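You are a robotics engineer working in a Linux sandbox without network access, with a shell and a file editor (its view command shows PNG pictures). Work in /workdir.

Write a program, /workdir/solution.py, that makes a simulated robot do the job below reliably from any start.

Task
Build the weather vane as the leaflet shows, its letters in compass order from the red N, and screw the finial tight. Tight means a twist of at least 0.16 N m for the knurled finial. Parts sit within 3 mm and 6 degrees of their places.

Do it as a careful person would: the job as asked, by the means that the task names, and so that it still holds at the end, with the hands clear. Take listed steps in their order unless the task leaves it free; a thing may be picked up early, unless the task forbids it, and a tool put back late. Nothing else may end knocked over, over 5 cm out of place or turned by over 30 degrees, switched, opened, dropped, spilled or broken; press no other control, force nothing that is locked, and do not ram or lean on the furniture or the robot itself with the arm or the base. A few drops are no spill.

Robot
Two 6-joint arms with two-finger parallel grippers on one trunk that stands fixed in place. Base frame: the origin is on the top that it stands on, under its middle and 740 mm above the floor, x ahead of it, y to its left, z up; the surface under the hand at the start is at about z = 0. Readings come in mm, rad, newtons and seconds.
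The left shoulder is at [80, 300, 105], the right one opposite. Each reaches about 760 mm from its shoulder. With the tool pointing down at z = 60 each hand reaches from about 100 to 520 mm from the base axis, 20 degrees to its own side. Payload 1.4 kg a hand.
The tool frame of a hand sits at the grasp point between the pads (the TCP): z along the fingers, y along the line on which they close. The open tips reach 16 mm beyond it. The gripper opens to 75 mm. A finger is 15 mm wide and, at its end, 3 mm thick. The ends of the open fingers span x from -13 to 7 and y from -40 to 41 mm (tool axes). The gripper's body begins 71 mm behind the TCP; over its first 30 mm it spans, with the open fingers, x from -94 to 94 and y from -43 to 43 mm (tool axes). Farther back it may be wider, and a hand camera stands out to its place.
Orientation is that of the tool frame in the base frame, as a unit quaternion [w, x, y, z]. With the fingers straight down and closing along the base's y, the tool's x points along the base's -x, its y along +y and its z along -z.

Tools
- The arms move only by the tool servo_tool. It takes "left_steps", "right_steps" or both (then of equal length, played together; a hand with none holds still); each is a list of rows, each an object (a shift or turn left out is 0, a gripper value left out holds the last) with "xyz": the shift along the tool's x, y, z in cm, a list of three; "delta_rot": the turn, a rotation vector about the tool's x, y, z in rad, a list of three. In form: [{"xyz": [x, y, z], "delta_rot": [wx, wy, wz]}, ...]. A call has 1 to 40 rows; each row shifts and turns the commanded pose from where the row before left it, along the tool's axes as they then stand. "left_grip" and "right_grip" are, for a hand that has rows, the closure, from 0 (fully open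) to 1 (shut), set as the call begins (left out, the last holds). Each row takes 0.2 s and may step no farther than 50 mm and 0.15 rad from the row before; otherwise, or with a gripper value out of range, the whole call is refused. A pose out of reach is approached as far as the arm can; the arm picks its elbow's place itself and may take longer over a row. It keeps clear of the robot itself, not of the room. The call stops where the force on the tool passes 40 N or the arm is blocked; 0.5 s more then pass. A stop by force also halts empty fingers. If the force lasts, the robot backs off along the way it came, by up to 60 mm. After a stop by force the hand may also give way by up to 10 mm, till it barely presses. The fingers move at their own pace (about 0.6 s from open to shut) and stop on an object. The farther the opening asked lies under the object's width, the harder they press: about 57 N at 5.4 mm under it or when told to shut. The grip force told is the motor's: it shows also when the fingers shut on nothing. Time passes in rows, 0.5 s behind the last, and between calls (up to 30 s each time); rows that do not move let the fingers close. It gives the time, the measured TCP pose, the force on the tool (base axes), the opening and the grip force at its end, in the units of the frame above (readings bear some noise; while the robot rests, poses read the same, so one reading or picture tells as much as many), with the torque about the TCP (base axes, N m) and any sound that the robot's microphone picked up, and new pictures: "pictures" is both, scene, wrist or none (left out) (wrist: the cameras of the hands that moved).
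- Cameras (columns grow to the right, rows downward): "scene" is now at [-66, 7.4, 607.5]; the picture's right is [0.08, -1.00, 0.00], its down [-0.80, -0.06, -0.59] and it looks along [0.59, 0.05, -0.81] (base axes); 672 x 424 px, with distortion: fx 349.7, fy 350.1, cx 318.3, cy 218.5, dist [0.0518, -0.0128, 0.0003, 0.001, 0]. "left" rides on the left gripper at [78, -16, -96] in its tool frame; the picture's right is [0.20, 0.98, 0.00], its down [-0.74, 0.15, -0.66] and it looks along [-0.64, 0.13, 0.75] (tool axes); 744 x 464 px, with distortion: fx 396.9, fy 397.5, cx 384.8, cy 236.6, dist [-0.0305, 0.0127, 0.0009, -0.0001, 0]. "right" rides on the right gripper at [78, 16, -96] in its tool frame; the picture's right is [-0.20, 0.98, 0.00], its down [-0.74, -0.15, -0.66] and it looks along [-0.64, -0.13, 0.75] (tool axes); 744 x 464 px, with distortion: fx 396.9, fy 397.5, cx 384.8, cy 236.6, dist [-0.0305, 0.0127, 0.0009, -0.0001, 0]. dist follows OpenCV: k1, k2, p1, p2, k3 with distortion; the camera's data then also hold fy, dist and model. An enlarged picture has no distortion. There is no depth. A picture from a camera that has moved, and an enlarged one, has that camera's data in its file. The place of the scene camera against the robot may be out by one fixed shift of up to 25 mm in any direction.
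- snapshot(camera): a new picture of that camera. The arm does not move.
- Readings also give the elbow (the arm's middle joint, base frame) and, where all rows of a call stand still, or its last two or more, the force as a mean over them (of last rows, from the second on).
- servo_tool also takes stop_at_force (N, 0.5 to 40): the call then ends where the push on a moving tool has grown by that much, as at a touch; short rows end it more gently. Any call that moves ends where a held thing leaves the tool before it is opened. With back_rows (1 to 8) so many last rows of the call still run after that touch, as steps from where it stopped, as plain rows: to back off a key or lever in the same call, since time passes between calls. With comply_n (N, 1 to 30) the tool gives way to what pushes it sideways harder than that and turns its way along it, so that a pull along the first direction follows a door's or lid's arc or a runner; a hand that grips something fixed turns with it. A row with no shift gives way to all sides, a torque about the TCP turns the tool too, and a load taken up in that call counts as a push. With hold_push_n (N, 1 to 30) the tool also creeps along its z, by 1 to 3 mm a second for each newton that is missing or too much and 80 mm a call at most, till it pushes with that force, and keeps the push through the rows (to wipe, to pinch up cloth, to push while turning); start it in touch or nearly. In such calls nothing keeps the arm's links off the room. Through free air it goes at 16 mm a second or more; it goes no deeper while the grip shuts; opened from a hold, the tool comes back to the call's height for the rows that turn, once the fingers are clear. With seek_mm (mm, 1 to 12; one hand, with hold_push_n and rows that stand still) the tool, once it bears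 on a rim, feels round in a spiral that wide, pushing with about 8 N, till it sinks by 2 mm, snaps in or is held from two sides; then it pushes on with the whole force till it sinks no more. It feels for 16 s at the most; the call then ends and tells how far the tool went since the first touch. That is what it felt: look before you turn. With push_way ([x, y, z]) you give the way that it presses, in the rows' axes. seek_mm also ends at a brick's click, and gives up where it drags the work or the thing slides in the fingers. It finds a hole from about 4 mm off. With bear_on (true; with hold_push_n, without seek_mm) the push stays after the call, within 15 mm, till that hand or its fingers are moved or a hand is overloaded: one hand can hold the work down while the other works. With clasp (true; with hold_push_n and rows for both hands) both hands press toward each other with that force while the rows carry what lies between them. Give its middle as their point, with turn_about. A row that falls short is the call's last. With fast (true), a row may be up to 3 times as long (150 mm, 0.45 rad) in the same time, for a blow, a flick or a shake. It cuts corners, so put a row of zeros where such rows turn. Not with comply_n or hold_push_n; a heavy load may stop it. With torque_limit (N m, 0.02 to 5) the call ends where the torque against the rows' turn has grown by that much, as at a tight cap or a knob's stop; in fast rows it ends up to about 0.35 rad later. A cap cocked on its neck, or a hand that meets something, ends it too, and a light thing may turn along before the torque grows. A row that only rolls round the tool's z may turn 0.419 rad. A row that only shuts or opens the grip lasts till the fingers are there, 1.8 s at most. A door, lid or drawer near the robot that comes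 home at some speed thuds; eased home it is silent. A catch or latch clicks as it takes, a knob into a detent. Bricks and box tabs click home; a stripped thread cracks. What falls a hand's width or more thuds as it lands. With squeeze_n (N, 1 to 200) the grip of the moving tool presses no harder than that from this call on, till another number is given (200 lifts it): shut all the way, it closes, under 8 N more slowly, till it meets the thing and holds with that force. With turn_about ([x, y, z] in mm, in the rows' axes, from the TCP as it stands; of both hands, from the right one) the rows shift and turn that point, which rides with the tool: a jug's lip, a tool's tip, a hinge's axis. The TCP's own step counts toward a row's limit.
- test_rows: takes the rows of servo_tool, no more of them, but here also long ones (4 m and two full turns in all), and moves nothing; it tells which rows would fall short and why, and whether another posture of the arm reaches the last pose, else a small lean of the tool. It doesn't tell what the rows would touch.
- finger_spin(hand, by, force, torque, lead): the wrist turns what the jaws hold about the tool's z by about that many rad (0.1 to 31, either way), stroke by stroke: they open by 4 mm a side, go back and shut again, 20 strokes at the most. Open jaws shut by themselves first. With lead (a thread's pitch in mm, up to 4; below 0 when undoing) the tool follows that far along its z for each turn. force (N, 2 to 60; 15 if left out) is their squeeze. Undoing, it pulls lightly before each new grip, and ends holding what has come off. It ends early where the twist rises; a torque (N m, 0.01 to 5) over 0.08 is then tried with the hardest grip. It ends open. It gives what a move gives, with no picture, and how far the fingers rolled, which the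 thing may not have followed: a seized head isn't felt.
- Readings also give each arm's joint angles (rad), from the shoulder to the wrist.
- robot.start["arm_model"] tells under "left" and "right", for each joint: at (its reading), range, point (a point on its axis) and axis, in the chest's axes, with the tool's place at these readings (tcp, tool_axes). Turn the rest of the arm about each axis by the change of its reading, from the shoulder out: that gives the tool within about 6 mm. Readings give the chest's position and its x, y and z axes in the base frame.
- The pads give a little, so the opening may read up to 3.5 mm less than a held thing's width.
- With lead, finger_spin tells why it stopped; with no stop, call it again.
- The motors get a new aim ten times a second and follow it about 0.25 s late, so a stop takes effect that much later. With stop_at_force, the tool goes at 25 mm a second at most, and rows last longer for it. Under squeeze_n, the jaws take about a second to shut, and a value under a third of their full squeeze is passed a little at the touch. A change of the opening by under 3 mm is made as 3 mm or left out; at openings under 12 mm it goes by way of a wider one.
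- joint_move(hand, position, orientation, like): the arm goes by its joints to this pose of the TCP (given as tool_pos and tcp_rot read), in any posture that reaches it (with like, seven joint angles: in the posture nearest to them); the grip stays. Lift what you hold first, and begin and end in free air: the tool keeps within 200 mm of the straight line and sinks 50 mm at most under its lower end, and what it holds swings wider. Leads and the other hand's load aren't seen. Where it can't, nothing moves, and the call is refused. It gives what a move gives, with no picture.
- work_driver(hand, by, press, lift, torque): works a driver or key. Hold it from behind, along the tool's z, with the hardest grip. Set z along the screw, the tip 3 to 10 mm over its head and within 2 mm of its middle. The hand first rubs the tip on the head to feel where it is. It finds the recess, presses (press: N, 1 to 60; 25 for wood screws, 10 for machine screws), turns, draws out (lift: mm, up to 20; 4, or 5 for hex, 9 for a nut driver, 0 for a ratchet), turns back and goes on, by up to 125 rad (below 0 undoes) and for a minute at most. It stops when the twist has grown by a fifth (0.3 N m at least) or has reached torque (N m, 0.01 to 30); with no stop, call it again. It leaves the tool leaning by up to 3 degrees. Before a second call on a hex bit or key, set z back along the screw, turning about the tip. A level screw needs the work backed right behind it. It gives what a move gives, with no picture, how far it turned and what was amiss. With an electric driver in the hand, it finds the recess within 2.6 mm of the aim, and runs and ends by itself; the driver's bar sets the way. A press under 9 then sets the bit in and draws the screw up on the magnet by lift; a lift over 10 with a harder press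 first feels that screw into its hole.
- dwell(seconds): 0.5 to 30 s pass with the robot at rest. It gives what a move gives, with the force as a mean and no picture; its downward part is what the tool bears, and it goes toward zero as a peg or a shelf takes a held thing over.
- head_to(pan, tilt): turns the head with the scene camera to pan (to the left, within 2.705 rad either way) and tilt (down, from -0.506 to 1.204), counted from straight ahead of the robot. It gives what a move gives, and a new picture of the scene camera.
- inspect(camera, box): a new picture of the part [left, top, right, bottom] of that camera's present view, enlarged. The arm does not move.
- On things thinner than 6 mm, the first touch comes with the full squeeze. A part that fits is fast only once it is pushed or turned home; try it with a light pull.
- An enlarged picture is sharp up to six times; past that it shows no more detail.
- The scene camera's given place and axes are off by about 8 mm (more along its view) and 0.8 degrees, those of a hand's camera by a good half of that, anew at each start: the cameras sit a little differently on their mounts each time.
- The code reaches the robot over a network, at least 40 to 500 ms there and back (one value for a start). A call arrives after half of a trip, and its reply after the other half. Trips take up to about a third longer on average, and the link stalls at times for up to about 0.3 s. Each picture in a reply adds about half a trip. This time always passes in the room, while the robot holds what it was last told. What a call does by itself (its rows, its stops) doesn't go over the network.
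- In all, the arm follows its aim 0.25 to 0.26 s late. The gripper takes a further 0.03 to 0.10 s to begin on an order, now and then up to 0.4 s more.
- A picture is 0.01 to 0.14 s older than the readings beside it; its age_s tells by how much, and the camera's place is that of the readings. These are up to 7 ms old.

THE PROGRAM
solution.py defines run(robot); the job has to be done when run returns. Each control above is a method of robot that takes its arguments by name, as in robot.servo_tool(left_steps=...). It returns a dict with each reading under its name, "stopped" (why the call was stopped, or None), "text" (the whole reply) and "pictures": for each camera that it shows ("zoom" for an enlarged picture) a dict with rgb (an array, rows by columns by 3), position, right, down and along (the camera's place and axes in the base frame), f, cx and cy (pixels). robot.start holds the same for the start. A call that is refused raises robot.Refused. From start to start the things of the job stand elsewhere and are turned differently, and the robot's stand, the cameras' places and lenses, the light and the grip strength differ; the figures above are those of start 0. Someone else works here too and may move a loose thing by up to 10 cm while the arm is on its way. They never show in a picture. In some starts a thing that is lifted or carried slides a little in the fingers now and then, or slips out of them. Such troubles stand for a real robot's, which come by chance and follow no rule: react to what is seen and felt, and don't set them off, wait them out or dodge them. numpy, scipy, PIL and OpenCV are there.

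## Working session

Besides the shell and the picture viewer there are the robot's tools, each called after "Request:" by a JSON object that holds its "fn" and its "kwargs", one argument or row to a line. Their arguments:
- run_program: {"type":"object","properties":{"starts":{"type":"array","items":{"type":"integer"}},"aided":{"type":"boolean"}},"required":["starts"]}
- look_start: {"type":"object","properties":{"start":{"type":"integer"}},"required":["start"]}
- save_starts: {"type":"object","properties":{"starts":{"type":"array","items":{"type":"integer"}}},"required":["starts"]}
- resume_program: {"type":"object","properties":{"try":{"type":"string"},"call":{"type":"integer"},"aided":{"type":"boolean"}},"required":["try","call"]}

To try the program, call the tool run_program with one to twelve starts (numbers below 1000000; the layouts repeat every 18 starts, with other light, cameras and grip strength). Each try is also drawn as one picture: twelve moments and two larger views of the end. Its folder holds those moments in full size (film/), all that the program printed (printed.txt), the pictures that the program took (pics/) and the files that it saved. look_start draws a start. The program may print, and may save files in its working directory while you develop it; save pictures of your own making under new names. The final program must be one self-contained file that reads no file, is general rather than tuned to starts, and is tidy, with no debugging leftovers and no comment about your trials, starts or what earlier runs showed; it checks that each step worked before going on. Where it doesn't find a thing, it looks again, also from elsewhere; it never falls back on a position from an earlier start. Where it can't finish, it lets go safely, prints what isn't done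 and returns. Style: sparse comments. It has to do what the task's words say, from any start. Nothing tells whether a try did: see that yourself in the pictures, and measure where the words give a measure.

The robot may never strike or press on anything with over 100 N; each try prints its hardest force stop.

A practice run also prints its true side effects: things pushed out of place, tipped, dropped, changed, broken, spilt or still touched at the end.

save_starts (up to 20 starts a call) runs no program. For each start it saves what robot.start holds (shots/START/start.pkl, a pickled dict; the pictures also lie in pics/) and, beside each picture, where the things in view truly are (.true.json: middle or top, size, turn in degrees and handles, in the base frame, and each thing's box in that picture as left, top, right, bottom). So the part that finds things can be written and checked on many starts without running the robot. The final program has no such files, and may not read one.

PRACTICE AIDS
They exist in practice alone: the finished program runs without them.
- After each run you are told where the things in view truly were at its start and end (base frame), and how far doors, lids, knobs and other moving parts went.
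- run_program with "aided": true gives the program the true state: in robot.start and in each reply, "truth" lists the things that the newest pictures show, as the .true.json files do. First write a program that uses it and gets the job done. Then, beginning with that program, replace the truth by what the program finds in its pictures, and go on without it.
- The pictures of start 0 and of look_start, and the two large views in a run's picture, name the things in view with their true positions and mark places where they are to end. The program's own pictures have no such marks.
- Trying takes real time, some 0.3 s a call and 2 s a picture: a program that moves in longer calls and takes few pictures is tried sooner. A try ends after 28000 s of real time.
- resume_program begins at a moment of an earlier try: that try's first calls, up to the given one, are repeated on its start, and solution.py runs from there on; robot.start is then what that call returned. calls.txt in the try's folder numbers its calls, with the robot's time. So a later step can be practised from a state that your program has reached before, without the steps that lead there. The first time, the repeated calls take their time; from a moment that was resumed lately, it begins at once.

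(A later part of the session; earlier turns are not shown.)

```bash
cd /workdir && grep -v -E ' (measure|off|locate) ' runs/016_start4/log.txt | cut -c1-220; cat runs/016_start4/printed.txt | head
```

```text
4s c7 i0 mount left 0.98 [84.8 -18 -98.8]
11s c15 i0 mount right 0.97 [77.7 19.2 -90.7]
47s c30 i1 CHECKPOINT 30
48s c30 i1 PLAN long sleeve right slide 7.39 18 0 0
48s c30 i1 post left 12 7.15 48
70s c42 i6 pick miss [0.84 1.47 -0.44]
71s c44 i6 width 16.8 [-0.22 -1.28 0.57]
74s c47 i7 DELIVER slide 5.28 0
74s c47 i7 post left 0 5.51 51.7
121s c93 i19 seated long sleeve 0.96 [0.01 0.02 0.06] [-0.13 -0.34 1.32]
121s c93 i19 CHECKPOINT 93
123s c93 i19 PLAN long sleeve right lay 12.8 18 0 0
133s c103 i23 pick miss [-1.23 -0.98 0.19]
134s c105 i23 width 16.9 [-0.2 0.85 1.04]
137s c108 i24 DELIVER lay 0.19 0
148s c117 i27 CHECKPOINT 117
148s c117 i27 PLAN four-way hub right slide 9.46 14.6 0 0
148s c117 i27 post left 0 1.43 163.6
157s c127 i31 pick miss [0.91 -0.78 0.24]
159s c129 i31 width 14.4 [-3.46 0.6 -0.12]
162s c132 i32 DELIVER slide 3.43 0
162s c132 i32 post left 0 1.31 172.8
221s c182 i44 turn four-way hub 1.41 0.48 0.23
221s c182 i45 seated four-way hub 0.87 [-0.09 0.27 -0.36] [0.31 -0.64 0.31]
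221s c182 i45 CHECKPOINT 182
222s c182 i45 PLAN east letter left peg 1.16 6 0 0
222s c182 i45 post right 71 1.89 138
234s c194 i50 pick miss [0.88 -0.69 0.15]
235s c196 i50 width 5 [-1.04 -0.35 1.14]
238s c199 i51 DELIVER peg 0.33 0
238s c199 i51 post right 0 0.91 141.6
258s c221 i57 seated east letter 0.39 [0.5 0.01 -1.24] [-2.61 -3.03 1.57]
258s c221 i57 TROUBLE the east letter is not seen on the vane
272s c238 i57 turn four-way hub 3.06 0.3 0.08
273s c238 i57 review cup rack 0.74 True 1
273s c238 i57 review letter rack 0.8 True 0.97
273s c238 i57 review north letter 0.71 True 1
273s c238 i57 review west letter 0.64 True 0.58
273s c238 i57 review east letter 0.44 True 0.58
273s c238 i57 review south letter 0.56 True 0.74
273s c238 i57 review long sleeve 0.91 True 1
273s c238 i57 review fish pointer 0.78 True 1
273s c238 i57 review brass sleeve 0.92 True 1
273s c238 i57 review finial 0.78 True 1
273s c238 i57 review wind cup 0.7 True 1
273s c238 i57 review three-way hub 0.71 True 0.92
273s c238 i57 review wind cup 0.77 True 1
273s c238 i57 review wind cup 0.62 True 0.95
273s c238 i58 CHECKPOINT 238
274s c238 i58 PLAN north letter left peg 5 6 0 -75
284s c248 i62 pick miss [-0.24 0.2 0.66]
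296s c254 i62 turn four-way hub 6.88 0.35 0.27
296s c254 i63 swept -75 [-2.16 -1.93 -70]
296s c254 i63 CHECKPOINT 254
296s c254 i63 PLAN north letter left peg 1.43 6 0 0
296s c254 i63 post right 70 1.88 121.4
311s c266 i68 pick miss [0.04 0.02 -0.57]
312s c268 i68 width 5 [0 0.16 -0.14]
315s c271 i69 DELIVER peg 0.33 0
315s c271 i69 post right 0 0.88 120.2
351s c305 i78 seated north letter 0.8 [0.08 -0.39 0.59] [0.29 2.53 -0.37]
351s c305 i78 CHECKPOINT 305
352s c305 i78 PLAN west letter left peg 5.12 6 0 -90
367s c320 i83 pick miss [1.51 0.14 0.62]
381s c327 i83 turn four-way hub 1.72 0.52 0.35
381s c327 i84 swept -90 [1.34 -3.22 -84.6]
381s c327 i84 CHECKPOINT 327
381s c327 i84 PLAN west letter left peg 1.24 6 0 0
381s c327 i84 post right 70 1.91 120.1
396s c339 i89 pick miss [0.55 0.67 -0.51]
398s c341 i89 width 5 [-1.41 -0.36 -0.43]
401s c344 i90 DELIVER peg 0.37 0
401s c344 i90 post right 0 0.94 118.9
439s c382 i100 seated west letter 0.86 [0.3 -0.05 0.51] [0.3 2.25 -0.09]
439s c382 i100 CHECKPOINT 382
439s c382 i100 PLAN south letter left peg 5.29 6 0 -90
450s c395 i105 pick miss [-1.2 -1.11 0.09]
461s c401 i105 turn four-way hub 1.72 0.53 0.24
461s c401 i106 swept -60 [1.86 -0.8 -57.8]
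461s c401 i106 CHECKPOINT 401
462s c401 i106 PLAN south letter left peg 4.27 6 0 -45
472s c414 i111 pick miss [-0.24 -1.07 0.16]
480s c419 i111 turn four-way hub 4.3 0.44 0.16
480s c419 i112 swept -45 [0.14 -0.77 -40]
480s c419 i112 CHECKPOINT 419
480s c419 i112 PLAN south letter left peg 1.33 6 0 0
480s c419 i112 post right 0 0.86 125.3
489s c429 i116 pick miss [-0.67 0.24 0.13]
490s c431 i116 width 5 [0.78 0.19 -1.04]
493s c434 i117 DELIVER peg 0.33 0
493s c434 i117 post right 0 0.87 124.5
524s c464 i125 seated south letter 0.73 [0.2 -0.08 0.61] [-0.8 2.02 -0.28]
524s c464 i125 CHECKPOINT 464
525s c464 i125 PLAN long sleeve right slide 2.94 18 13.8 0
525s c464 i125 post left 17 3.83 88.1
537s c476 i130 pick miss [-0.42 -0.87 -0.72]
538s c478 i130 width 16.3 [-1.93 -1.59 -0.89]
541s c481 i131 DELIVER slide 2.47 13.8
541s c481 i131 post left 0 3.3 84.5
582s c519 i141 seated long sleeve 0.97 [-0.22 0.33 -0.08] [0.07 0.08 -1.81]
582s c519 i141 CHECKPOINT 519
582s c519 i141 PLAN three-way hub right slide 5.47 14.6 0 0
582s c519 i141 post left 0 3.79 73.7
593s c532 i146 pick miss [0.25 0.65 -0.16]
595s c534 i146 width 14.4 [-0.08 -0.14 0.2]
598s c537 i147 DELIVER slide 0.88 0
598s c537 i147 post left 0 3.55 77.9
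654s c583 i158 turn three-way hub -0.7 0.51 0.26
655s c583 i159 seated three-way hub 0.86 [-0.17 0.45 0.15] [0.25 0 -0.72]
655s c583 i159 CHECKPOINT 583
660s c585 i160 examine wind cup (0.71 0.29 0.18 0.17 0.22 0.07 0.15 0.71 0.72 0.47 0.21 0.22 0.23) [0.7 0.89] [248.2 -466.8 7.7] [0.18 0.98 0.02]
660s c585 i161 CHECKPOINT 585
667s c587 i162 examine wind cup (0.74 0.73 0.73 0.54 0.73 0.74 0.74 0.7 0.52 0.69 0.74 0.73 0.73) [0.27 0.75] [242.7 -46.6 7.27] [0.19 0.98 0]
667s c587 i163 CHECKPOINT 587
674s c589 i164 examine wind cup (0.69 0.21 0.23 0.15 0.36 0.35 0.33 0.69 0.67 0.52 0.07 0.03 0.05) [0.4 1.67] [598.1 -293.8 7.35] [0.18 0.98 -0.01]
674s c589 i165 CHECKPOINT 589
675s c589 i165 PLAN wind cup left peg 7.8 6 0 0
675s c589 i165 post right 49 2.67 122.2
686s c601 i170 pick miss [-0.64 -0.41 0.69]
688s c603 i170 width 4.8 [0.12 -0.33 -0.4]
690s c606 i171 DELIVER peg 3.26 0
690s c606 i171 post right 0 1.7 124
718s c636 i179 seated wind cup 0.22 [-0.17 0.69 1.09] [-4.45 -2.78 -2.49]
718s c636 i179 TROUBLE the wind cup is not seen on the vane
732s c653 i179 turn four-way hub 0.48 0.42 0.1
732s c653 i179 turn three-way hub 10.8 0.38 0.16
733s c653 i179 review cup rack 0.75 True 1
733s c653 i179 review letter rack 0.81 True 1
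733s c653 i179 review fish pointer 0.78 True 1
733s c653 i179 review brass sleeve 0.91 True 1
733s c653 i179 review finial 0.78 True 1
733s c653 i179 review wind cup 0.7 True 1
733s c653 i179 review wind cup 0.75 True 1
733s c653 i179 review wind cup 0.64 True 0.95
733s c653 i180 CHECKPOINT 653
734s c653 i180 PLAN wind cup right peg 10.9 6 0 -90
743s c663 i184 pick miss [-0.35 -0.48 -0.21]
755s c669 i184 turn three-way hub -3.44 0.36 0.25
755s c669 i185 swept -60 [-1.58 -1.74 -63.6]
755s c669 i185 CHECKPOINT 669
756s c669 i185 PLAN wind cup right peg 8.11 6 0 0
756s c669 i185 post left 19 2.03 132.7
775s c688 i192 pick miss [-1.02 -1.36 -0.73]
776s c690 i192 width 4.8 [-0.86 -2.16 -2.28]
779s c693 i193 DELIVER peg 2.39 0
779s c693 i193 post left 0 1.08 128.9
813s c723 i201 seated wind cup 0.89 [0.16 -0.22 0.28] [0.04 2.25 0.06]
813s c723 i201 CHECKPOINT 723
813s c723 i201 PLAN wind cup right peg 12.5 6 0 -135
824s c734 i205 pick miss [-0.04 0.72 0.67]
836s c739 i205 turn three-way hub -0.86 0.27 0.16
836s c739 i206 swept -45 [1.96 -3.42 -44.7]
836s c739 i206 CHECKPOINT 739
836s c739 i206 PLAN wind cup right peg 11.2 6 0 -90
845s c746 i209 pick miss [0.64 -0.72 0.07]
861s c752 i209 turn three-way hub 32.7 0.24 0.17
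861s c752 i210 swept -60 [-2.12 -2.5 -27.6]
861s c752 i210 CHECKPOINT 752
862s c752 i210 PLAN wind cup right peg 10.9 6 0 -60
877s c762 i214 pick miss [-1.1 -0.26 -1.15]
889s c767 i214 turn three-way hub 32.7 0.3 0.19
890s c767 i215 swept -40 [0.36 0.71 -4.63]
890s c767 i215 CHECKPOINT 767
890s c767 i215 PLAN wind cup right peg 11.1 6 0 -60
905s c777 i219 pick miss [1.22 0.93 -1.11]
916s c782 i219 turn three-way hub 32.7 0.27 0.21
917s c782 i220 swept -40 [-1.64 0.3 -7.91]
917s c782 i220 CHECKPOINT 782
917s c782 i220 PLAN wind cup right peg 10.6 6 0 -60
928s c790 i223 TROUBLE the three-way hub is not where it was
938s c806 i223 turn four-way hub -2.1 0.38 0.1
939s c806 i223 turn three-way hub 39.2 0.38 0.14
940s c806 i223 review cup rack 0.75 True 1
940s c806 i223 review letter rack 0.82 True 1
940s c806 i223 review fish pointer 0.79 True 1
940s c806 i223 review brass sleeve 0.91 True 1
940s c806 i223 review finial 0.77 True 1
940s c806 i223 review three-way hub 0.77 True 0.83
940s c806 i223 review wind cup 0.75 True 1
940s c806 i224 CHECKPOINT 806
940s c806 i224 PLAN wind cup right peg 11.8 6 0 -105
952s c819 i229 pick miss [0.94 0.09 1.04]
965s c825 i229 turn three-way hub -0.86 0.32 0.2
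966s c825 i230 swept -70 [1.16 -3.2 -71.2]
966s c825 i230 CHECKPOINT 825
966s c825 i230 PLAN wind cup right peg 9.77 6 0 0
966s c825 i230 post left 19 2.14 133.3
982s c841 i236 pick miss [0.09 -1.64 -1.18]
983s c843 i236 width 4.6 [-0.41 0.64 -0.06]
986s c846 i237 DELIVER peg 2.35 0
986s c846 i237 post left 0 1.12 136.6
1017s c876 i245 seated wind cup 0.88 [0.15 0.07 0.19] [-0.28 2.11 0.19]
1017s c876 i245 CHECKPOINT 876
1018s c876 i245 PLAN brass sleeve right slide 2.87 18 0 0
1018s c876 i245 post left 0 0.96 119.3
1031s c889 i250 pick miss [-0.33 -0.32 0.65]
1033s c891 i250 width 17.2 [-0.22 1.06 0.34]
1036s c894 i251 DELIVER slide 2.39 0
1036s c894 i251 post left 0 0.95 119.7
1087s c932 i261 seated brass sleeve 0.94 [0.09 -0.45 -0.43] [-0.18 0.09 3.59]
1087s c932 i261 CHECKPOINT 932
1094s c934 i262 examine fish pointer (0.88 0.88 0.88 0.88 0.88 0.88 0.88 0.88 0.88 0.88 0.88 0.88 0.88) [1.11 0.69] [462.6 -455.7 1.83] [-0.06 -0.01 1]
1096s c935 i263 eye 36 [-31.8 0 16.1]
1096s c935 i264 CHECKPOINT 935
1096s c935 i264 PLAN fish pointer right slide 6.82 20 0 0
1097s c935 i264 post left 0 4.27 104.7
1105s c945 i268 pick miss [0.5 1.08 -0.38]
1107s c947 i268 width 19.5 [0.4 -0.54 0.45]
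1109s c950 i269 DELIVER slide 1.66 0
1109s c950 i269 post left 0 4.78 104.4
1208s c1047 i294 TROUBLE the fish pointer does not go in
1208s c1047 i294 END (nort west east sout long long four bras wind thre wind wind) 1410.1
```

View /workdir/runs/016_start4/film.png

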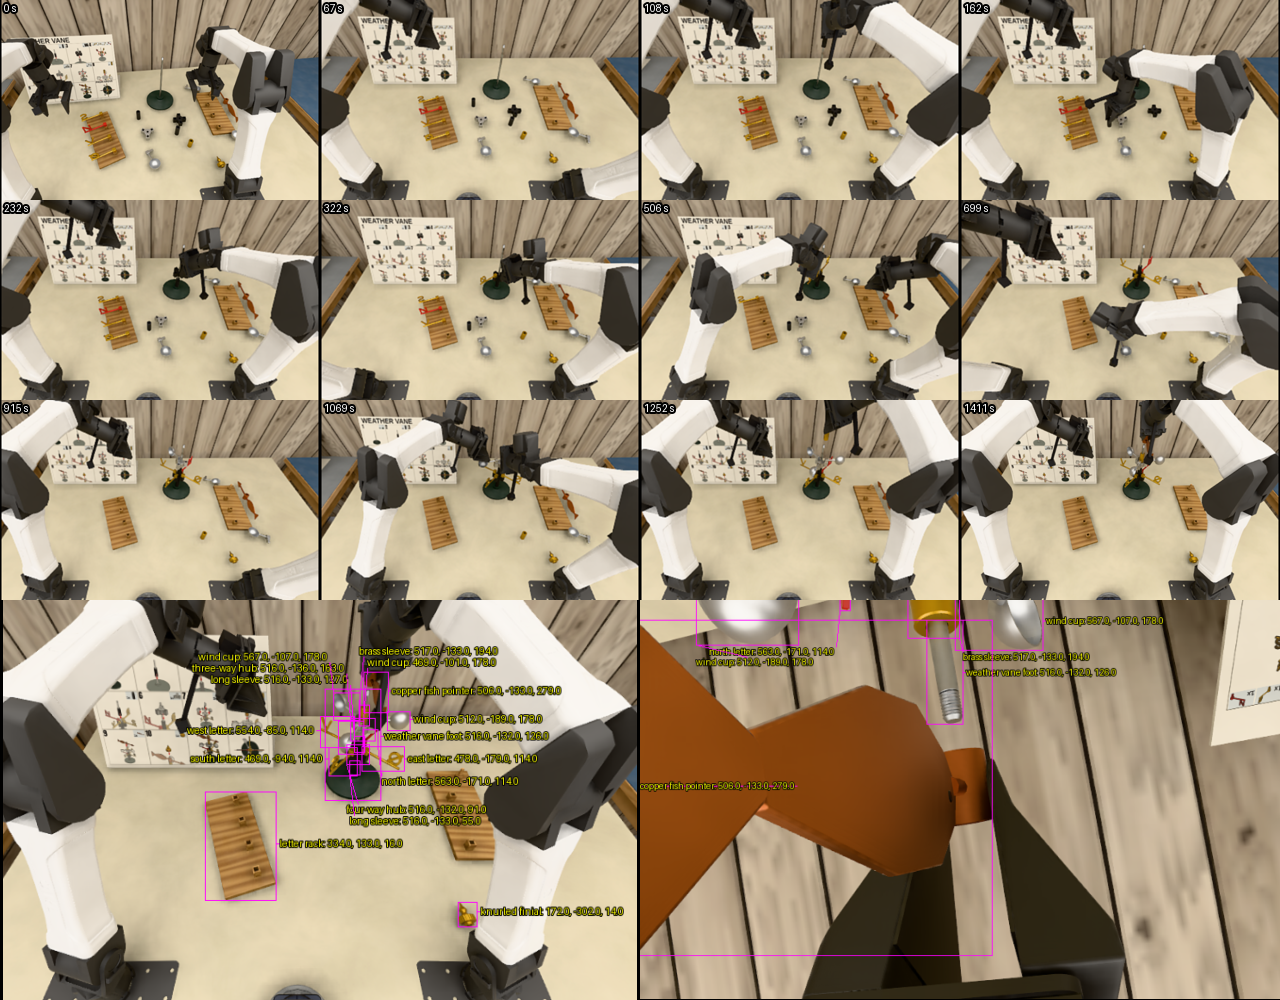

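```bash
cd /workdir && cat dev/sh.py; sed -n '/DELIVER slide 1.66/,$p' runs/016_start4/log.txt | cut -c1-260 | head -40; python dev/sh.py runs/016_start4 270 271 272 273 274
```

```text
import sys,cv2,glob,numpy as np
d=sys.argv[1]; ims=[]
for n in sys.argv[2:]:
    im=cv2.imread(glob.glob(f'/workdir/runs/{d}*/i{int(n):03d}_*.jpg')[0]); cv2.putText(im,n,(4,16),0,0.6,(0,0,255),2); ims.append(im)
W=max(i.shape[1] for i in ims)
out=np.vstack([np.pad(i,((0,0),(0,W-i.shape[1]),(0,0))) for i in ims])
if W>1600: out=cv2.resize(out,None,fx=1600/W,fy=1600/W,interpolation=cv2.INTER_AREA)
cv2.imwrite('/tmp/m.png',out)
1109s c950 i269 DELIVER slide 1.66 0
1109s c950 i269 post left 0 4.78 104.4
1113s c952 i269 locate right 0.7 3 3 [5.84 4.73]
1115s c955 i270 measure ((fish p (0.70/95 0.88/159 0.55/253)) (foot (0.96/82 0.65/88 0.90/43))) ([3.62 -4.9 0.02 1.82] [0.1 -0.05 -1.65 0.84] [0.15 -0.05 0 0] [-0.03 0.16 -0.07 0.11])
1115s c955 i271 off [-0.85 -2 17.4] [-2.87 -0.82 1.48] [0.32 0.2 0.27]
1119s c959 i271 measure ((fish p (0.39/74 0.88/156 0.43/221)) (foot (0.92/56 0.51/71 0.88/40))) ([0.24 1.33 -0.45 2.02] [-0.03 0.27 -0.14 0.22] [-0.06 0.06 -0 0] [-0.21 0.2 0.01 0.27])
1119s c959 i272 off [-0.17 -1.2 -0.97] [-1.95 1.19 -1.01] [0.27 0.22 0.63]
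1124s c963 i272 measure ((fish p (0.61/78 0.85/154 0.47/245)) (foot (0.94/55 0.52/71 0.89/40))) ([0.01 0.23 -0.1 0.92] [0.05 0.61 -0.25 0.18] [-0.1 0.03 -0 0] [-0.08 -0.07 0.1 0.05])
1124s c963 i273 off [-2.44 -0.53 -1.08] [-1.53 1.06 -0.73] [0.25 0.2 0.64]
1128s c967 i273 measure ((fish p (0.62/95 0.86/156 0.48/250)) (foot (0.92/64 0.48/87 0.87/41))) ([0.51 0.43 -0.66 1.37] [0.41 -0.01 -0.07 0.27] [0.98 -0.3 0 0] [0.1 -0.11 -0.07 0.22])
1128s c967 i274 off [-1.36 0.8 2.6] [0.13 0.22 1.29] [0.26 0.19 0.29]
1132s c971 i274 measure ((fish p (0.76/122 0.90/155 0.52/246)) (foot (0.88/64 0.81/87 0.90/41))) ([1.67 -1.31 0.29 3.89] [0.21 -0.04 0.1 0.18] [0.61 -0.28 0 0] [0.07 0.03 -0.05 0.35])
1132s c971 i275 off [0.46 0.84 2.36] [3.81 0.88 2.03] [0.21 0.17 0.3]
1136s c975 i275 measure ((fish p (0.81/89 0.90/155 0.49/237)) (foot (0.93/72 0.76/88 0.91/43))) ([-1.3 -0.17 1.45 0.75] [-0.49 0.11 0.45 0.27] [-1.27 0.44 -0 0] [0.25 -0.09 -0.04 0.54])
1136s c975 i276 off [0.12 -2.15 4.42] [0.08 -0.39 -0.78] [0.25 0.16 0.35]
1140s c979 i276 measure ((fish p (0.78/87 0.89/155 0.50/241)) (foot (0.87/73 0.86/88 0.86/43))) ([-1.13 -0.01 0.35 0.2] [-0.56 0.42 0.17 0.33] [-1.27 0.31 -0 0] [-0.02 -0.04 0.03 0.09])
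1140s c979 i277 off [1.26 -0.58 4.54] [-0.05 -0.27 -0.24] [0.24 0.17 0.21]
1144s c983 i277 measure ((fish p (0.81/95 0.88/155 0.50/239)) (foot (0.98/64 0.94/87 0.86/41))) ([0.64 -0.49 -0.74 0.17] [0.26 -0.05 -0.13 0.19] [0.89 -0.24 0 0] [-0.12 0.01 -0.06 0.26])
1144s c983 i278 off [-0.73 -0.32 2.29] [0.11 0.02 -0.01] [0.22 0.17 0.23]
1148s c987 i278 measure ((fish p (0.82/94 0.88/159 0.48/254)) (foot (0.98/56 0.93/72 0.90/40))) ([0.65 0.3 0.49 0.22] [-0.12 -0.18 -0.08 0.1] [-0.35 0.06 -0 0] [0.06 -0.01 -0.01 0.22])
1148s c987 i279 off [0.53 0.11 -1.12] [0.27 -0.83 0.14] [0.22 0.17 0.62]
1152s c991 i279 measure ((fish p (0.77/92 0.88/159 0.55/243)) (foot (0.96/82 0.93/88 0.98/35))) ([-1.55 -0.55 0.03 0.31] [0.15 0.38 0.22 0.11] [0.48 -0.1 -0 0] [0.06 0.03 0.03 0.05])
1152s c991 i280 off [-2.81 -0.56 11.8] [-0.29 -0.07 0.05] [0.23 0.17 0.2]
1156s c995 i280 measure ((fish p (0.78/90 0.88/154 0.53/244)) (foot (0.87/69 0.88/84 0.91/43))) ([0.01 0.83 0.11 0.24] [-0.32 0.33 0.12 0.18] [-0.9 0.19 -0 0] [-0.03 0 0.03 0.17])
1156s c995 i281 off [1.09 2.26 4.55] [0.36 0.09 0.45] [0.23 0.18 0.22]
1160s c999 i281 measure ((fish p (0.86/81 0.90/155 0.51/238)) (foot (0.89/67 0.88/87 0.91/43))) ([0.02 0.14 0.48 0.2] [-0.1 0.09 0.07 0.1] [-0.36 0.09 -0 0] [-0.05 -0.03 0.03 0.06])
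1160s c999 i282 off [0.14 -0 3.7] [0.07 -0.13 -0.38] [0.24 0.17 0.21]
1164s c1003 i282 measure ((fish p (0.83/92 0.87/159 0.50/253)) (foot (0.88/60 0.84/72 0.84/42))) ([-0.04 -0.25 0.01 0.16] [-0.04 -0.05 0.02 0.16] [-0.22 0.07 -0 0] [0.02 0.05 -0 0.05])
1164s c1003 i283 off [2.14 -0.33 -1.64] [0.16 -1.24 -0.55] [0.24 0.16 0.62]
1167s c1007 i283 measure ((fish p (0.84/88 0.91/160 0.50/232)) (foot (0.93/82 0.91/88 0.94/37))) ([-0.54 -0.44 -0.09 0.22] [0.36 0.09 -0.09 0.15] [0.97 -0.25 0 0] [0.04 -0 0.08 0.05])
1167s c1007 i284 off [0.57 -0.89 11.3] [-0.24 -0.56 -0.63] [0.25 0.16 0.21]
1171s c1011 i284 measure ((fish p (0.85/96 0.83/157 0.51/242)) (foot (0.92/64 0.95/84 0.81/41))) ([1.38 0.88 -1.11 0.35] [0.25 -0.03 -0.14 0.16] [0.65 -0.14 0 0] [-0.19 -0.03 -0.09 0.15])
1171s c1011 i285 off [0.16 1.77 2.32] [-0 0.11 0.2] [0.22 0.17 0.25]
1176s c1015 i285 measure ((fish p (0.78/96 0.89/157 0.51/237)) (foot (0.87/64 0.89/84 0.81/41))) ([0.66 0.96 -0.42 0.27] [0.32 0.06 -0.18 0.25] [0.85 -0.14 0 0] [0.03 0.02 -0.02 0.03])
1176s c1015 i286 off [-0.4 1.71 2.35] [0.13 0.24 0.79] [0.25 0.17 0.27]
1180s c1019 i286 measure ((fish p (0.77/87 0.93/155 0.52/237)) (foot (0.92/73 0.88/87 0.91/43))) ([-1.69 -0.31 1.33 0.42] [-0.67 0.39 0.47 0.4] [-1.77 0.4 -0 0] [0.2 -0.03 0.05 0.22])
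1180s c1019 i287 off [0.77 -0.52 4.93] [-0.01 -0.14 -0.55] [0.24 0.16 0.24]
1184s c1023 i287 measure ((fish p (0.82/105 0.90/155 0.51/240)) (foot (0.91/68 0.89/87 0.95/43))) ([-0.05 -0.07 0.17 0.18] [-0.12 0.18 0.18 0.05] [-0.1 -0.04 -0 0] [-0.04 0 -0.07 0.13])
1184s c1023 i288 off [-0.65 0.62 4.77] [0.07 0.08 0.35] [0.23 0.16 0.21]
1188s c1027 i288 measure ((fish p (0.79/92 0.87/160 0.50/248)) (foot (0.89/60 0.81/76 0.91/43))) ([0.76 0.14 0.29 0.7] [-0.13 0.07 0.28 0.14] [-0.25 0.13 -0 0] [-0.01 0.07 0.02 0.06])Traceback (most recent call last):
  File "/workdir/dev/sh.py", line 4, in <module>
    im=cv2.imread(glob.glob(f'/workdir/runs/{d}*/i{int(n):03d}_*.jpg')[0]); cv2.putText(im,n,(4,16),0,0.6,(0,0,255),2); ims.append(im)
                  ~~~~~~~~~~~~~~~~~~~~~~~~~~~~~~~~~~~~~~~~~~~~~~~~~~~~^^^
IndexError: list index out of range
```

```bash
cd /workdir && python dev/sh.py 016 277 278 279 282
```

```text
(no output)
```

View /tmp/m.png

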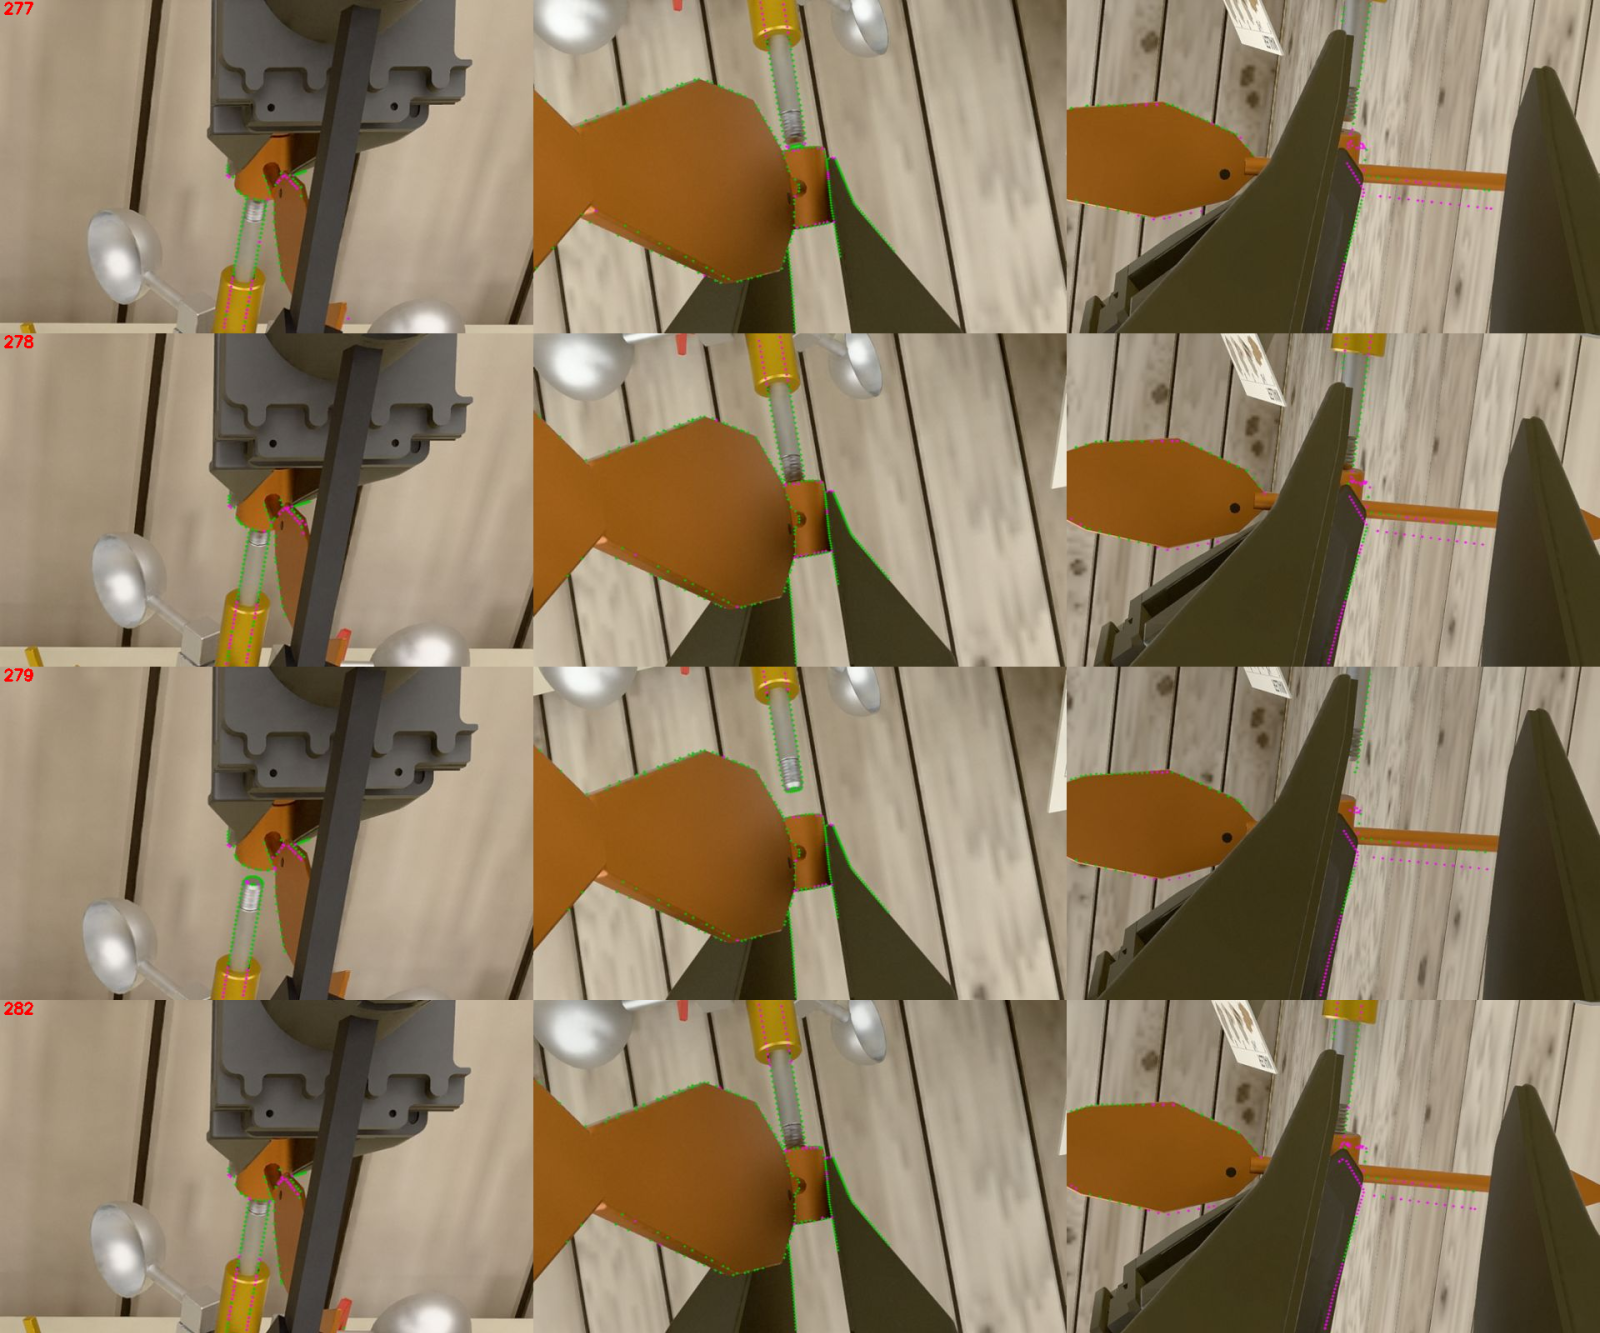

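```bash
cd /workdir && python dev/sh.py 016 55 56 177 178 209 214; ls runs/016_start4/pics | wc -l; ls runs/016_start4/pics | tail -5; du -sh runs/016_start4 runs; df -h /workdir | tail -1; tail -3 runs/016_start4/calls.txt | cut -c1-300
```

```text
1412
996_zoom.png
998_zoom.json
998_zoom.png
999_zoom.json
999_zoom.png
282M	runs/016_start4
1.3G	runs
/dev/vda        252G  3.6G   78G   5% /
1045 1410.3 s inspect
1046 1410.7 s inspect
1047 1411.0 s inspect
```

View /tmp/m.png

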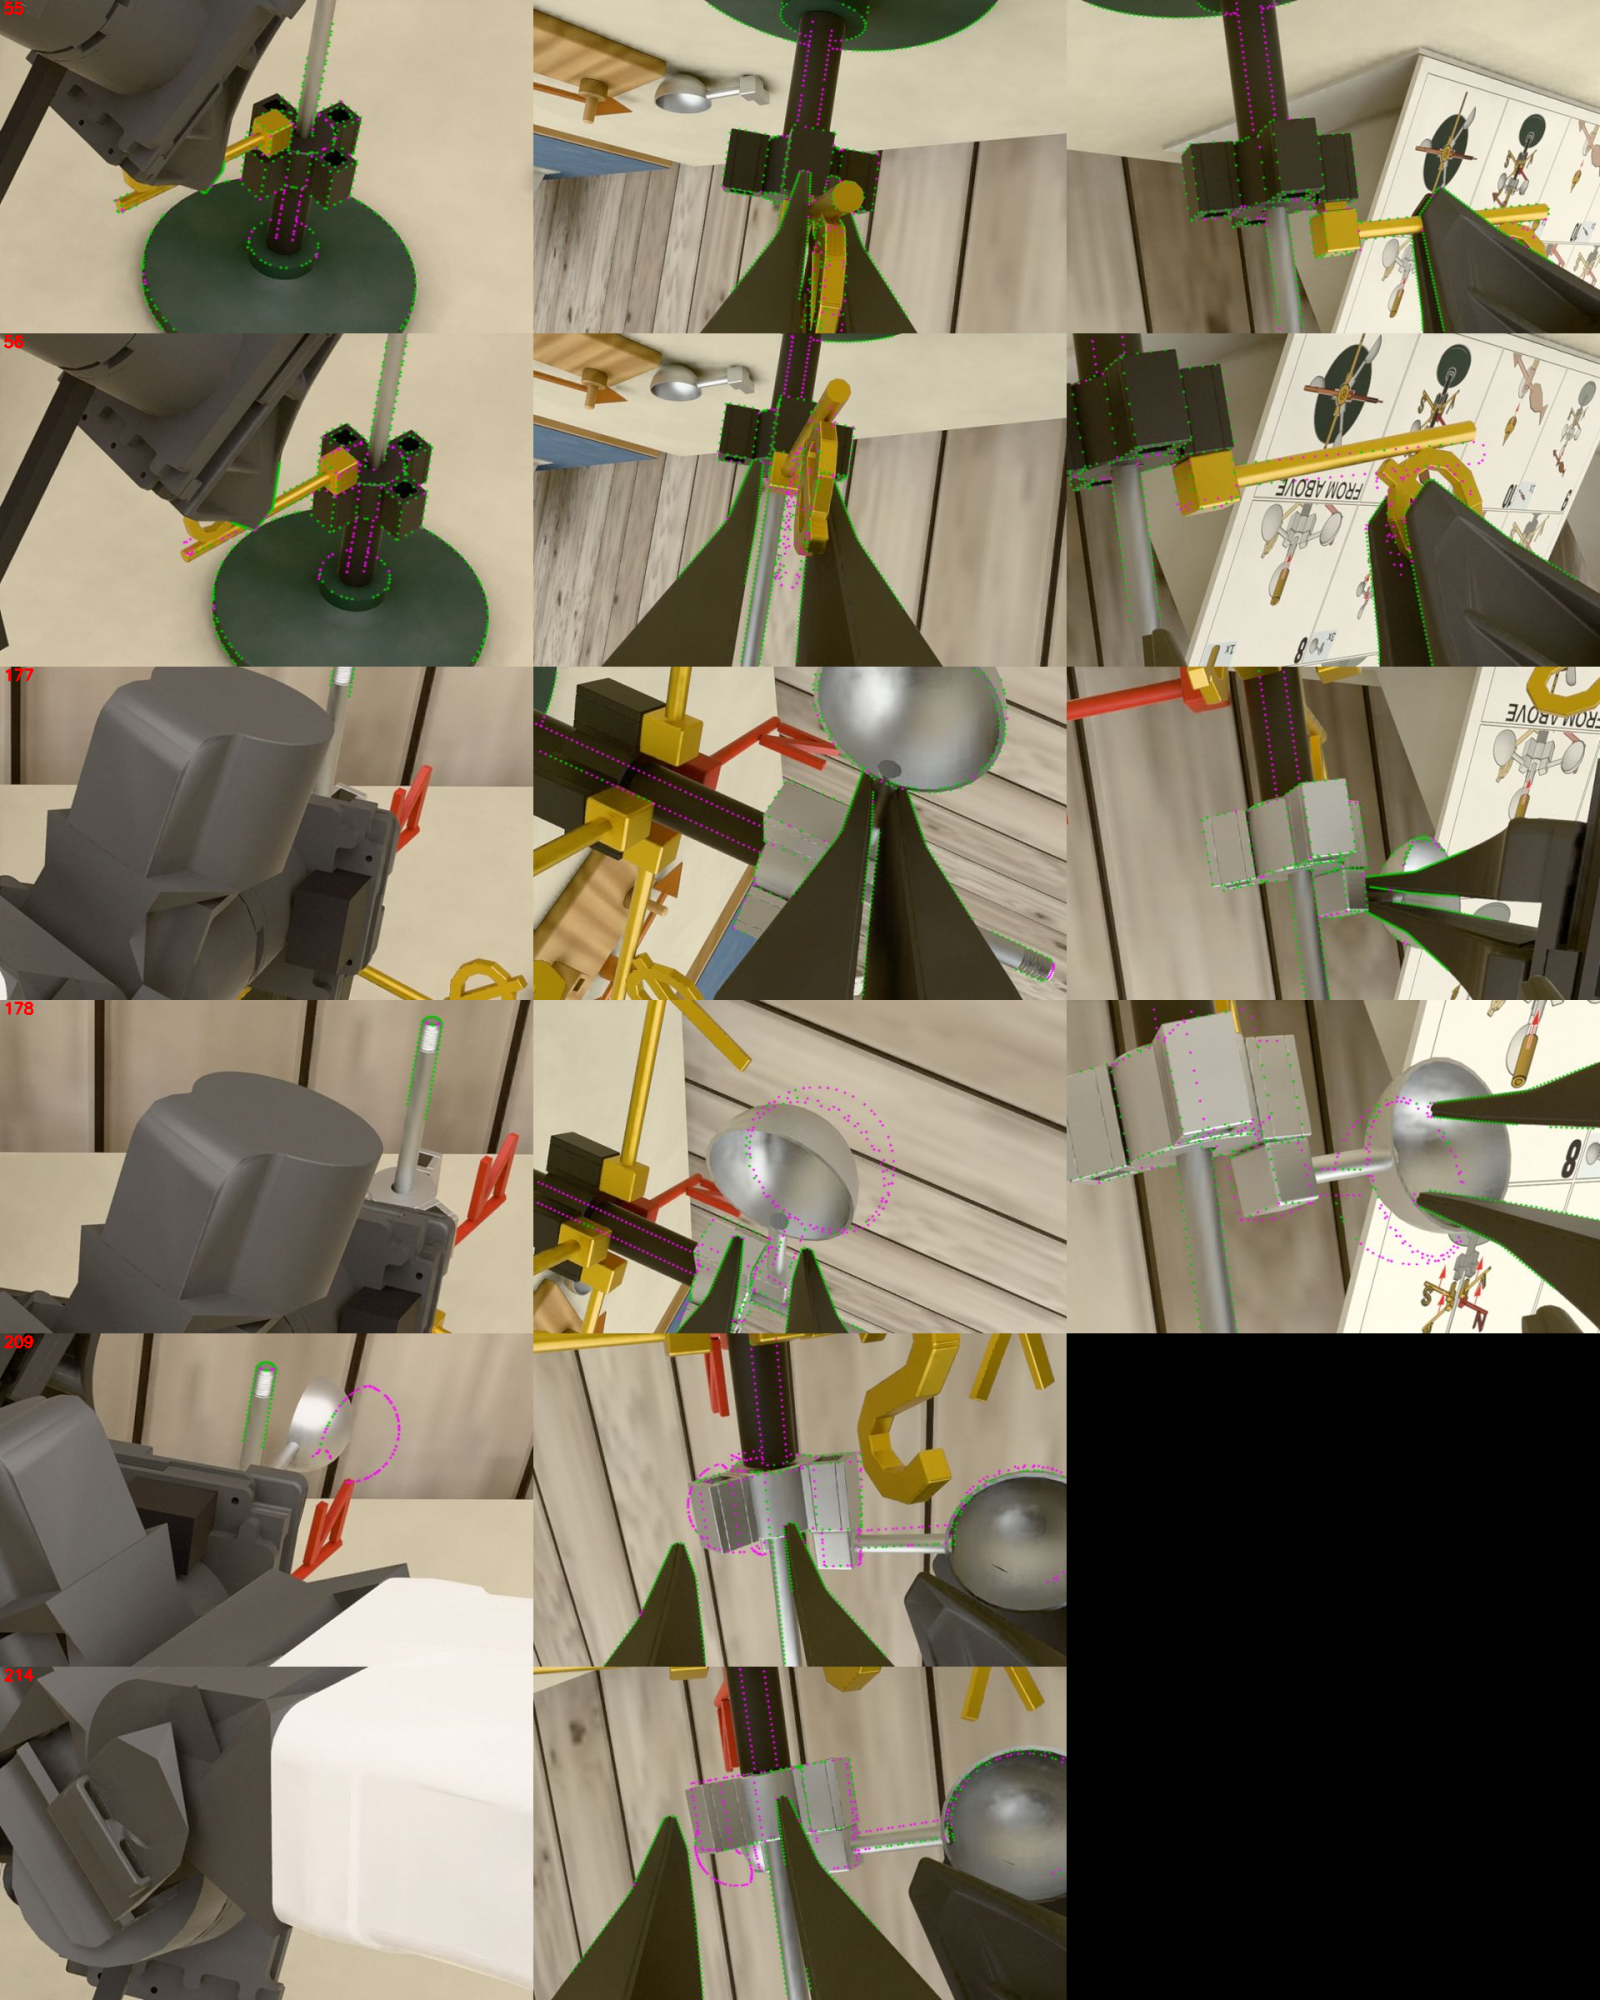

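```bash
cd /workdir && grep -E ' (off|DELIVER) ' runs/016_start4/log.txt | awk '/DELIVER/{printf "\n%s: ",$5; next} {gsub(/\[/,"");gsub(/\]/,""); printf "(%.1f %.1f %.1f|%.0f) ",$5,$6,$7,sqrt($8*$8+$9*$9+$10*$10)}' | cut -c1-330; echo; grep ' locate ' runs/016_start4/log.txt | awk '{printf "%s%s/%s/%s %s %s; ", substr($5,1,1),$6,$7,$8,$9,$10}'; awk '{print $4}' runs/016_start4/calls.txt | sort | uniq -c
```

```text
slide: (1.9 1.2 25.5|1) (-0.8 0.2 0.1|1) (0.6 0.6 3.4|1) (-0.4 -0.7 3.4|0) (-0.1 -0.8 -7.3|1) (-0.0 -0.5 -57.0|1) (-0.1 -0.5 -105.8|1) (-0.8 -0.3 -152.5|0) (0.1 -0.5 -201.3|1) (-0.5 0.1 -221.1|1) 
lay: 
slide: (7.4 2.6 29.1|1) (0.8 2.5 0.4|0) (1.7 -0.5 0.2|1) (1.6 -0.6 -0.1|0) (1.2 -0.2 0.3|1) (-0.3 0.2 1.7|0) (-0.0 0.0 -6.5|0) (0.0 0.0 -56.1|0) (-0.4 -0.0 -102.9|0) (1.9 -2.6 -146.3|0) (-0.5 0.2 -171.0|1) 
peg: (-0.1 4.6 29.7|1) (-0.5 -0.1 4.4|0) (-0.1 -0.2 -7.9|1) (-0.4 1.4 -14.8|3) 
peg: (0.9 2.9 29.9|2) (-1.9 4.7 0.7|3) (-0.5 -0.8 -0.6|3) (1.1 -1.0 -0.3|2) (0.3 -0.3 -3.6|1) (-0.3 -0.3 -7.2|0) (-0.8 -0.7 -17.6|0) 
peg: (0.8 2.5 33.2|2) (-0.1 4.5 0.8|2) (1.0 -1.3 0.1|0) (0.6 -0.9 4.1|0) (-0.2 1.5 6.6|1) (0.4 0.2 5.6|0) (-0.3 -0.0 -12.4|0) (-0.4 0.3 -17.5|2) 
peg: (1.5 -0.4 26.6|1) (0.2 1.0 -0.1|1) (0.6 0.7 5.4|0) (0.2 -0.1 3.7|0) (0.3 -0.4 -8.3|1) (-0.4 0.0 -17.2|0) 
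slide: (5.5 -5.5 29.1|1) (1.2 3.6 0.2|1) (1.1 0.7 -0.1|1) (0.5 -0.1 1.5|0) (0.8 -0.3 -7.1|1) (-0.2 -0.3 -56.2|2) (-0.6 -0.1 -106.0|1) (-0.5 0.3 -132.0|1) 
slide: (5.9 -0.9 28.3|2) (3.8 0.4 0.1|1) (1.3 -1.3 -0.1|1) (0.8 -1.1 0.4|1) (1.2 -0.4 3.1|1) (-1.1 -1.6 4.0|1) (0.1 0.2 3.7|0) (-0.4 0.2 -7.7|0) (0.1 0.5 -56.1|1) (-0.6 1.3 -100.1|0) 
peg: (5.3 1.4 15.5|1) (-1.3 1.2 1.9|0) (0.9 1.0 1.5|1) (0.1 -0.6 5.5|1) (-0.3 -0.2 -8.5|1) (-0.7 0.4 -17.7|2) 
peg: (-4.8 3.0 23.3|1) (-1.8 -0.3 4.1|1) (-1.0 0.8 3.1|1) (0.2 -0.0 2.8|0) (0.1 -0.2 -7.8|1) (-0.2 -0.3 -18.0|0) 
peg: (0.9 -2.9 29.8|3) (-3.3 -0.3 5.6|1) (-1.3 0.7 4.1|1) (-0.3 -0.5 2.9|0) (-0.3 -0.1 -7.1|0) (-0.4 -0.2 -18.0|1) 
slide: (-4.5 0.4 24.2|3) (-2.1 -3.9 -0.1|2) (-0.8 0.2 -0.8|2) (-1.7 -2.1 -0.3|1) (-0.8 0.5 -2.7|1) (-0.8 0.5 -9.8|1) (-0.1 0.4 -61.4|1) (0.1 -0.6 -78.5|0) 
slide: (-0.8 -2.0 17.4|3) (-0.2 -1.2 -1.0|2) (-2.4 -0.5 -1.1|2) (-1.4 0.8 2.6|1) (0.5 0.8 2.4|4) (0.1 -2.1 4.4|1) (1.3 -0.6 4.5|0) (-0.7 -0.3 2.3|0) (0.5 0.1 -1.1|1) (-2.8 -0.6 11.8|0) (1.1 2.3 4.5|1) (0.1 -0.0 3.7|0) (2.1 -0.3 -1.6|1) (0.6 -0.9 11.3|1) (0.2 1.8 2.3|0) (-0.4 1.7 2.4|1) (0.8 -0.5 4.9|1) (-0.7 0.6 4.8|0) (1.7 0.3 

l0.95/1/1 [5.05 1.46]; r0.73/4/4 [1.17 0.36]; r0/0/0 [0 0]; r0.82/8/6 [1.48 0.94]; r0.71/6/4 [1.55 0.5]; r0.73/7/7 [1.94 0.75]; r0/0/0 [0 0]; r0.7/10/6 [3.45 0.28]; l0.7/13/11 [3.75 1.09]; l0.73/6/6 [3.67 0.96]; r0.59/4/3 [3.08 0.24]; r0.69/10/7 [2.21 0.34]; l0.7/12/11 [2.88 0.81]; l0.61/7/6 [1.63 0.38]; r0.68/6/4 [3.44 1.74]; r0.62/10/6 [2.76 0.48]; l0.6/13/8 [1.94 1.59]; l0.74/7/7 [1.66 0.42]; l0.74/7/7 [3.52 0.26]; l0.57/6/5 [2.95 0.65]; l0.64/12/8 [1.61 2.27]; l0.58/9/7 [4.55 0.9]; l0.57/7/3 [6.92 1.91]; r0.82/4/4 [1.34 0.57]; r0/0/0 [0 0]; r0.64/13/9 [1.24 0.43]; r0/0/0 [0 0]; r0.62/15/13 [4.5 1.1]; r0.8/2/2 [2.46 0.52];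 r0.69/9/6 [3.73 0.52]; r0.59/9/7 [7.79 0.39]; l0.7/9/7 [1.42 0.72]; l0.58/13/8 [3.33 0.83]; r0.46/9/4 [4.04 1.56]; l0.49/11/5 [5.36 1.92]; r0.77/2/2 [1.36 1.15]; r0.6/10/7 [4.23 1.01]; l0.54/10/6 [5.75 0.47]; r0.48/10/5 [2.66 1.73]; r0.37/10/4 [4.05 1.83]; r0.36/10/4 [2.83 2.41]; l0.42/10/4 [2.21 1.28]; r0.49/10/4 [6.38 1.83]; l0.53/11/6 [4.84 1.23]; r0.82/1/1 [4.43 3.02]; r0.54/11/7 [2.7 0.61]; r0.64/14/10 [4.49 0.82]; r0/1/0 [0 0]; r0.59/15/5 [0.42 0.85]; r0.69/2/2 [2.46 1.69]; r0.7/3/3 [5.84 4.73];       1 head_to
    702 inspect
      2 joint_move
    342 servo_tool
```

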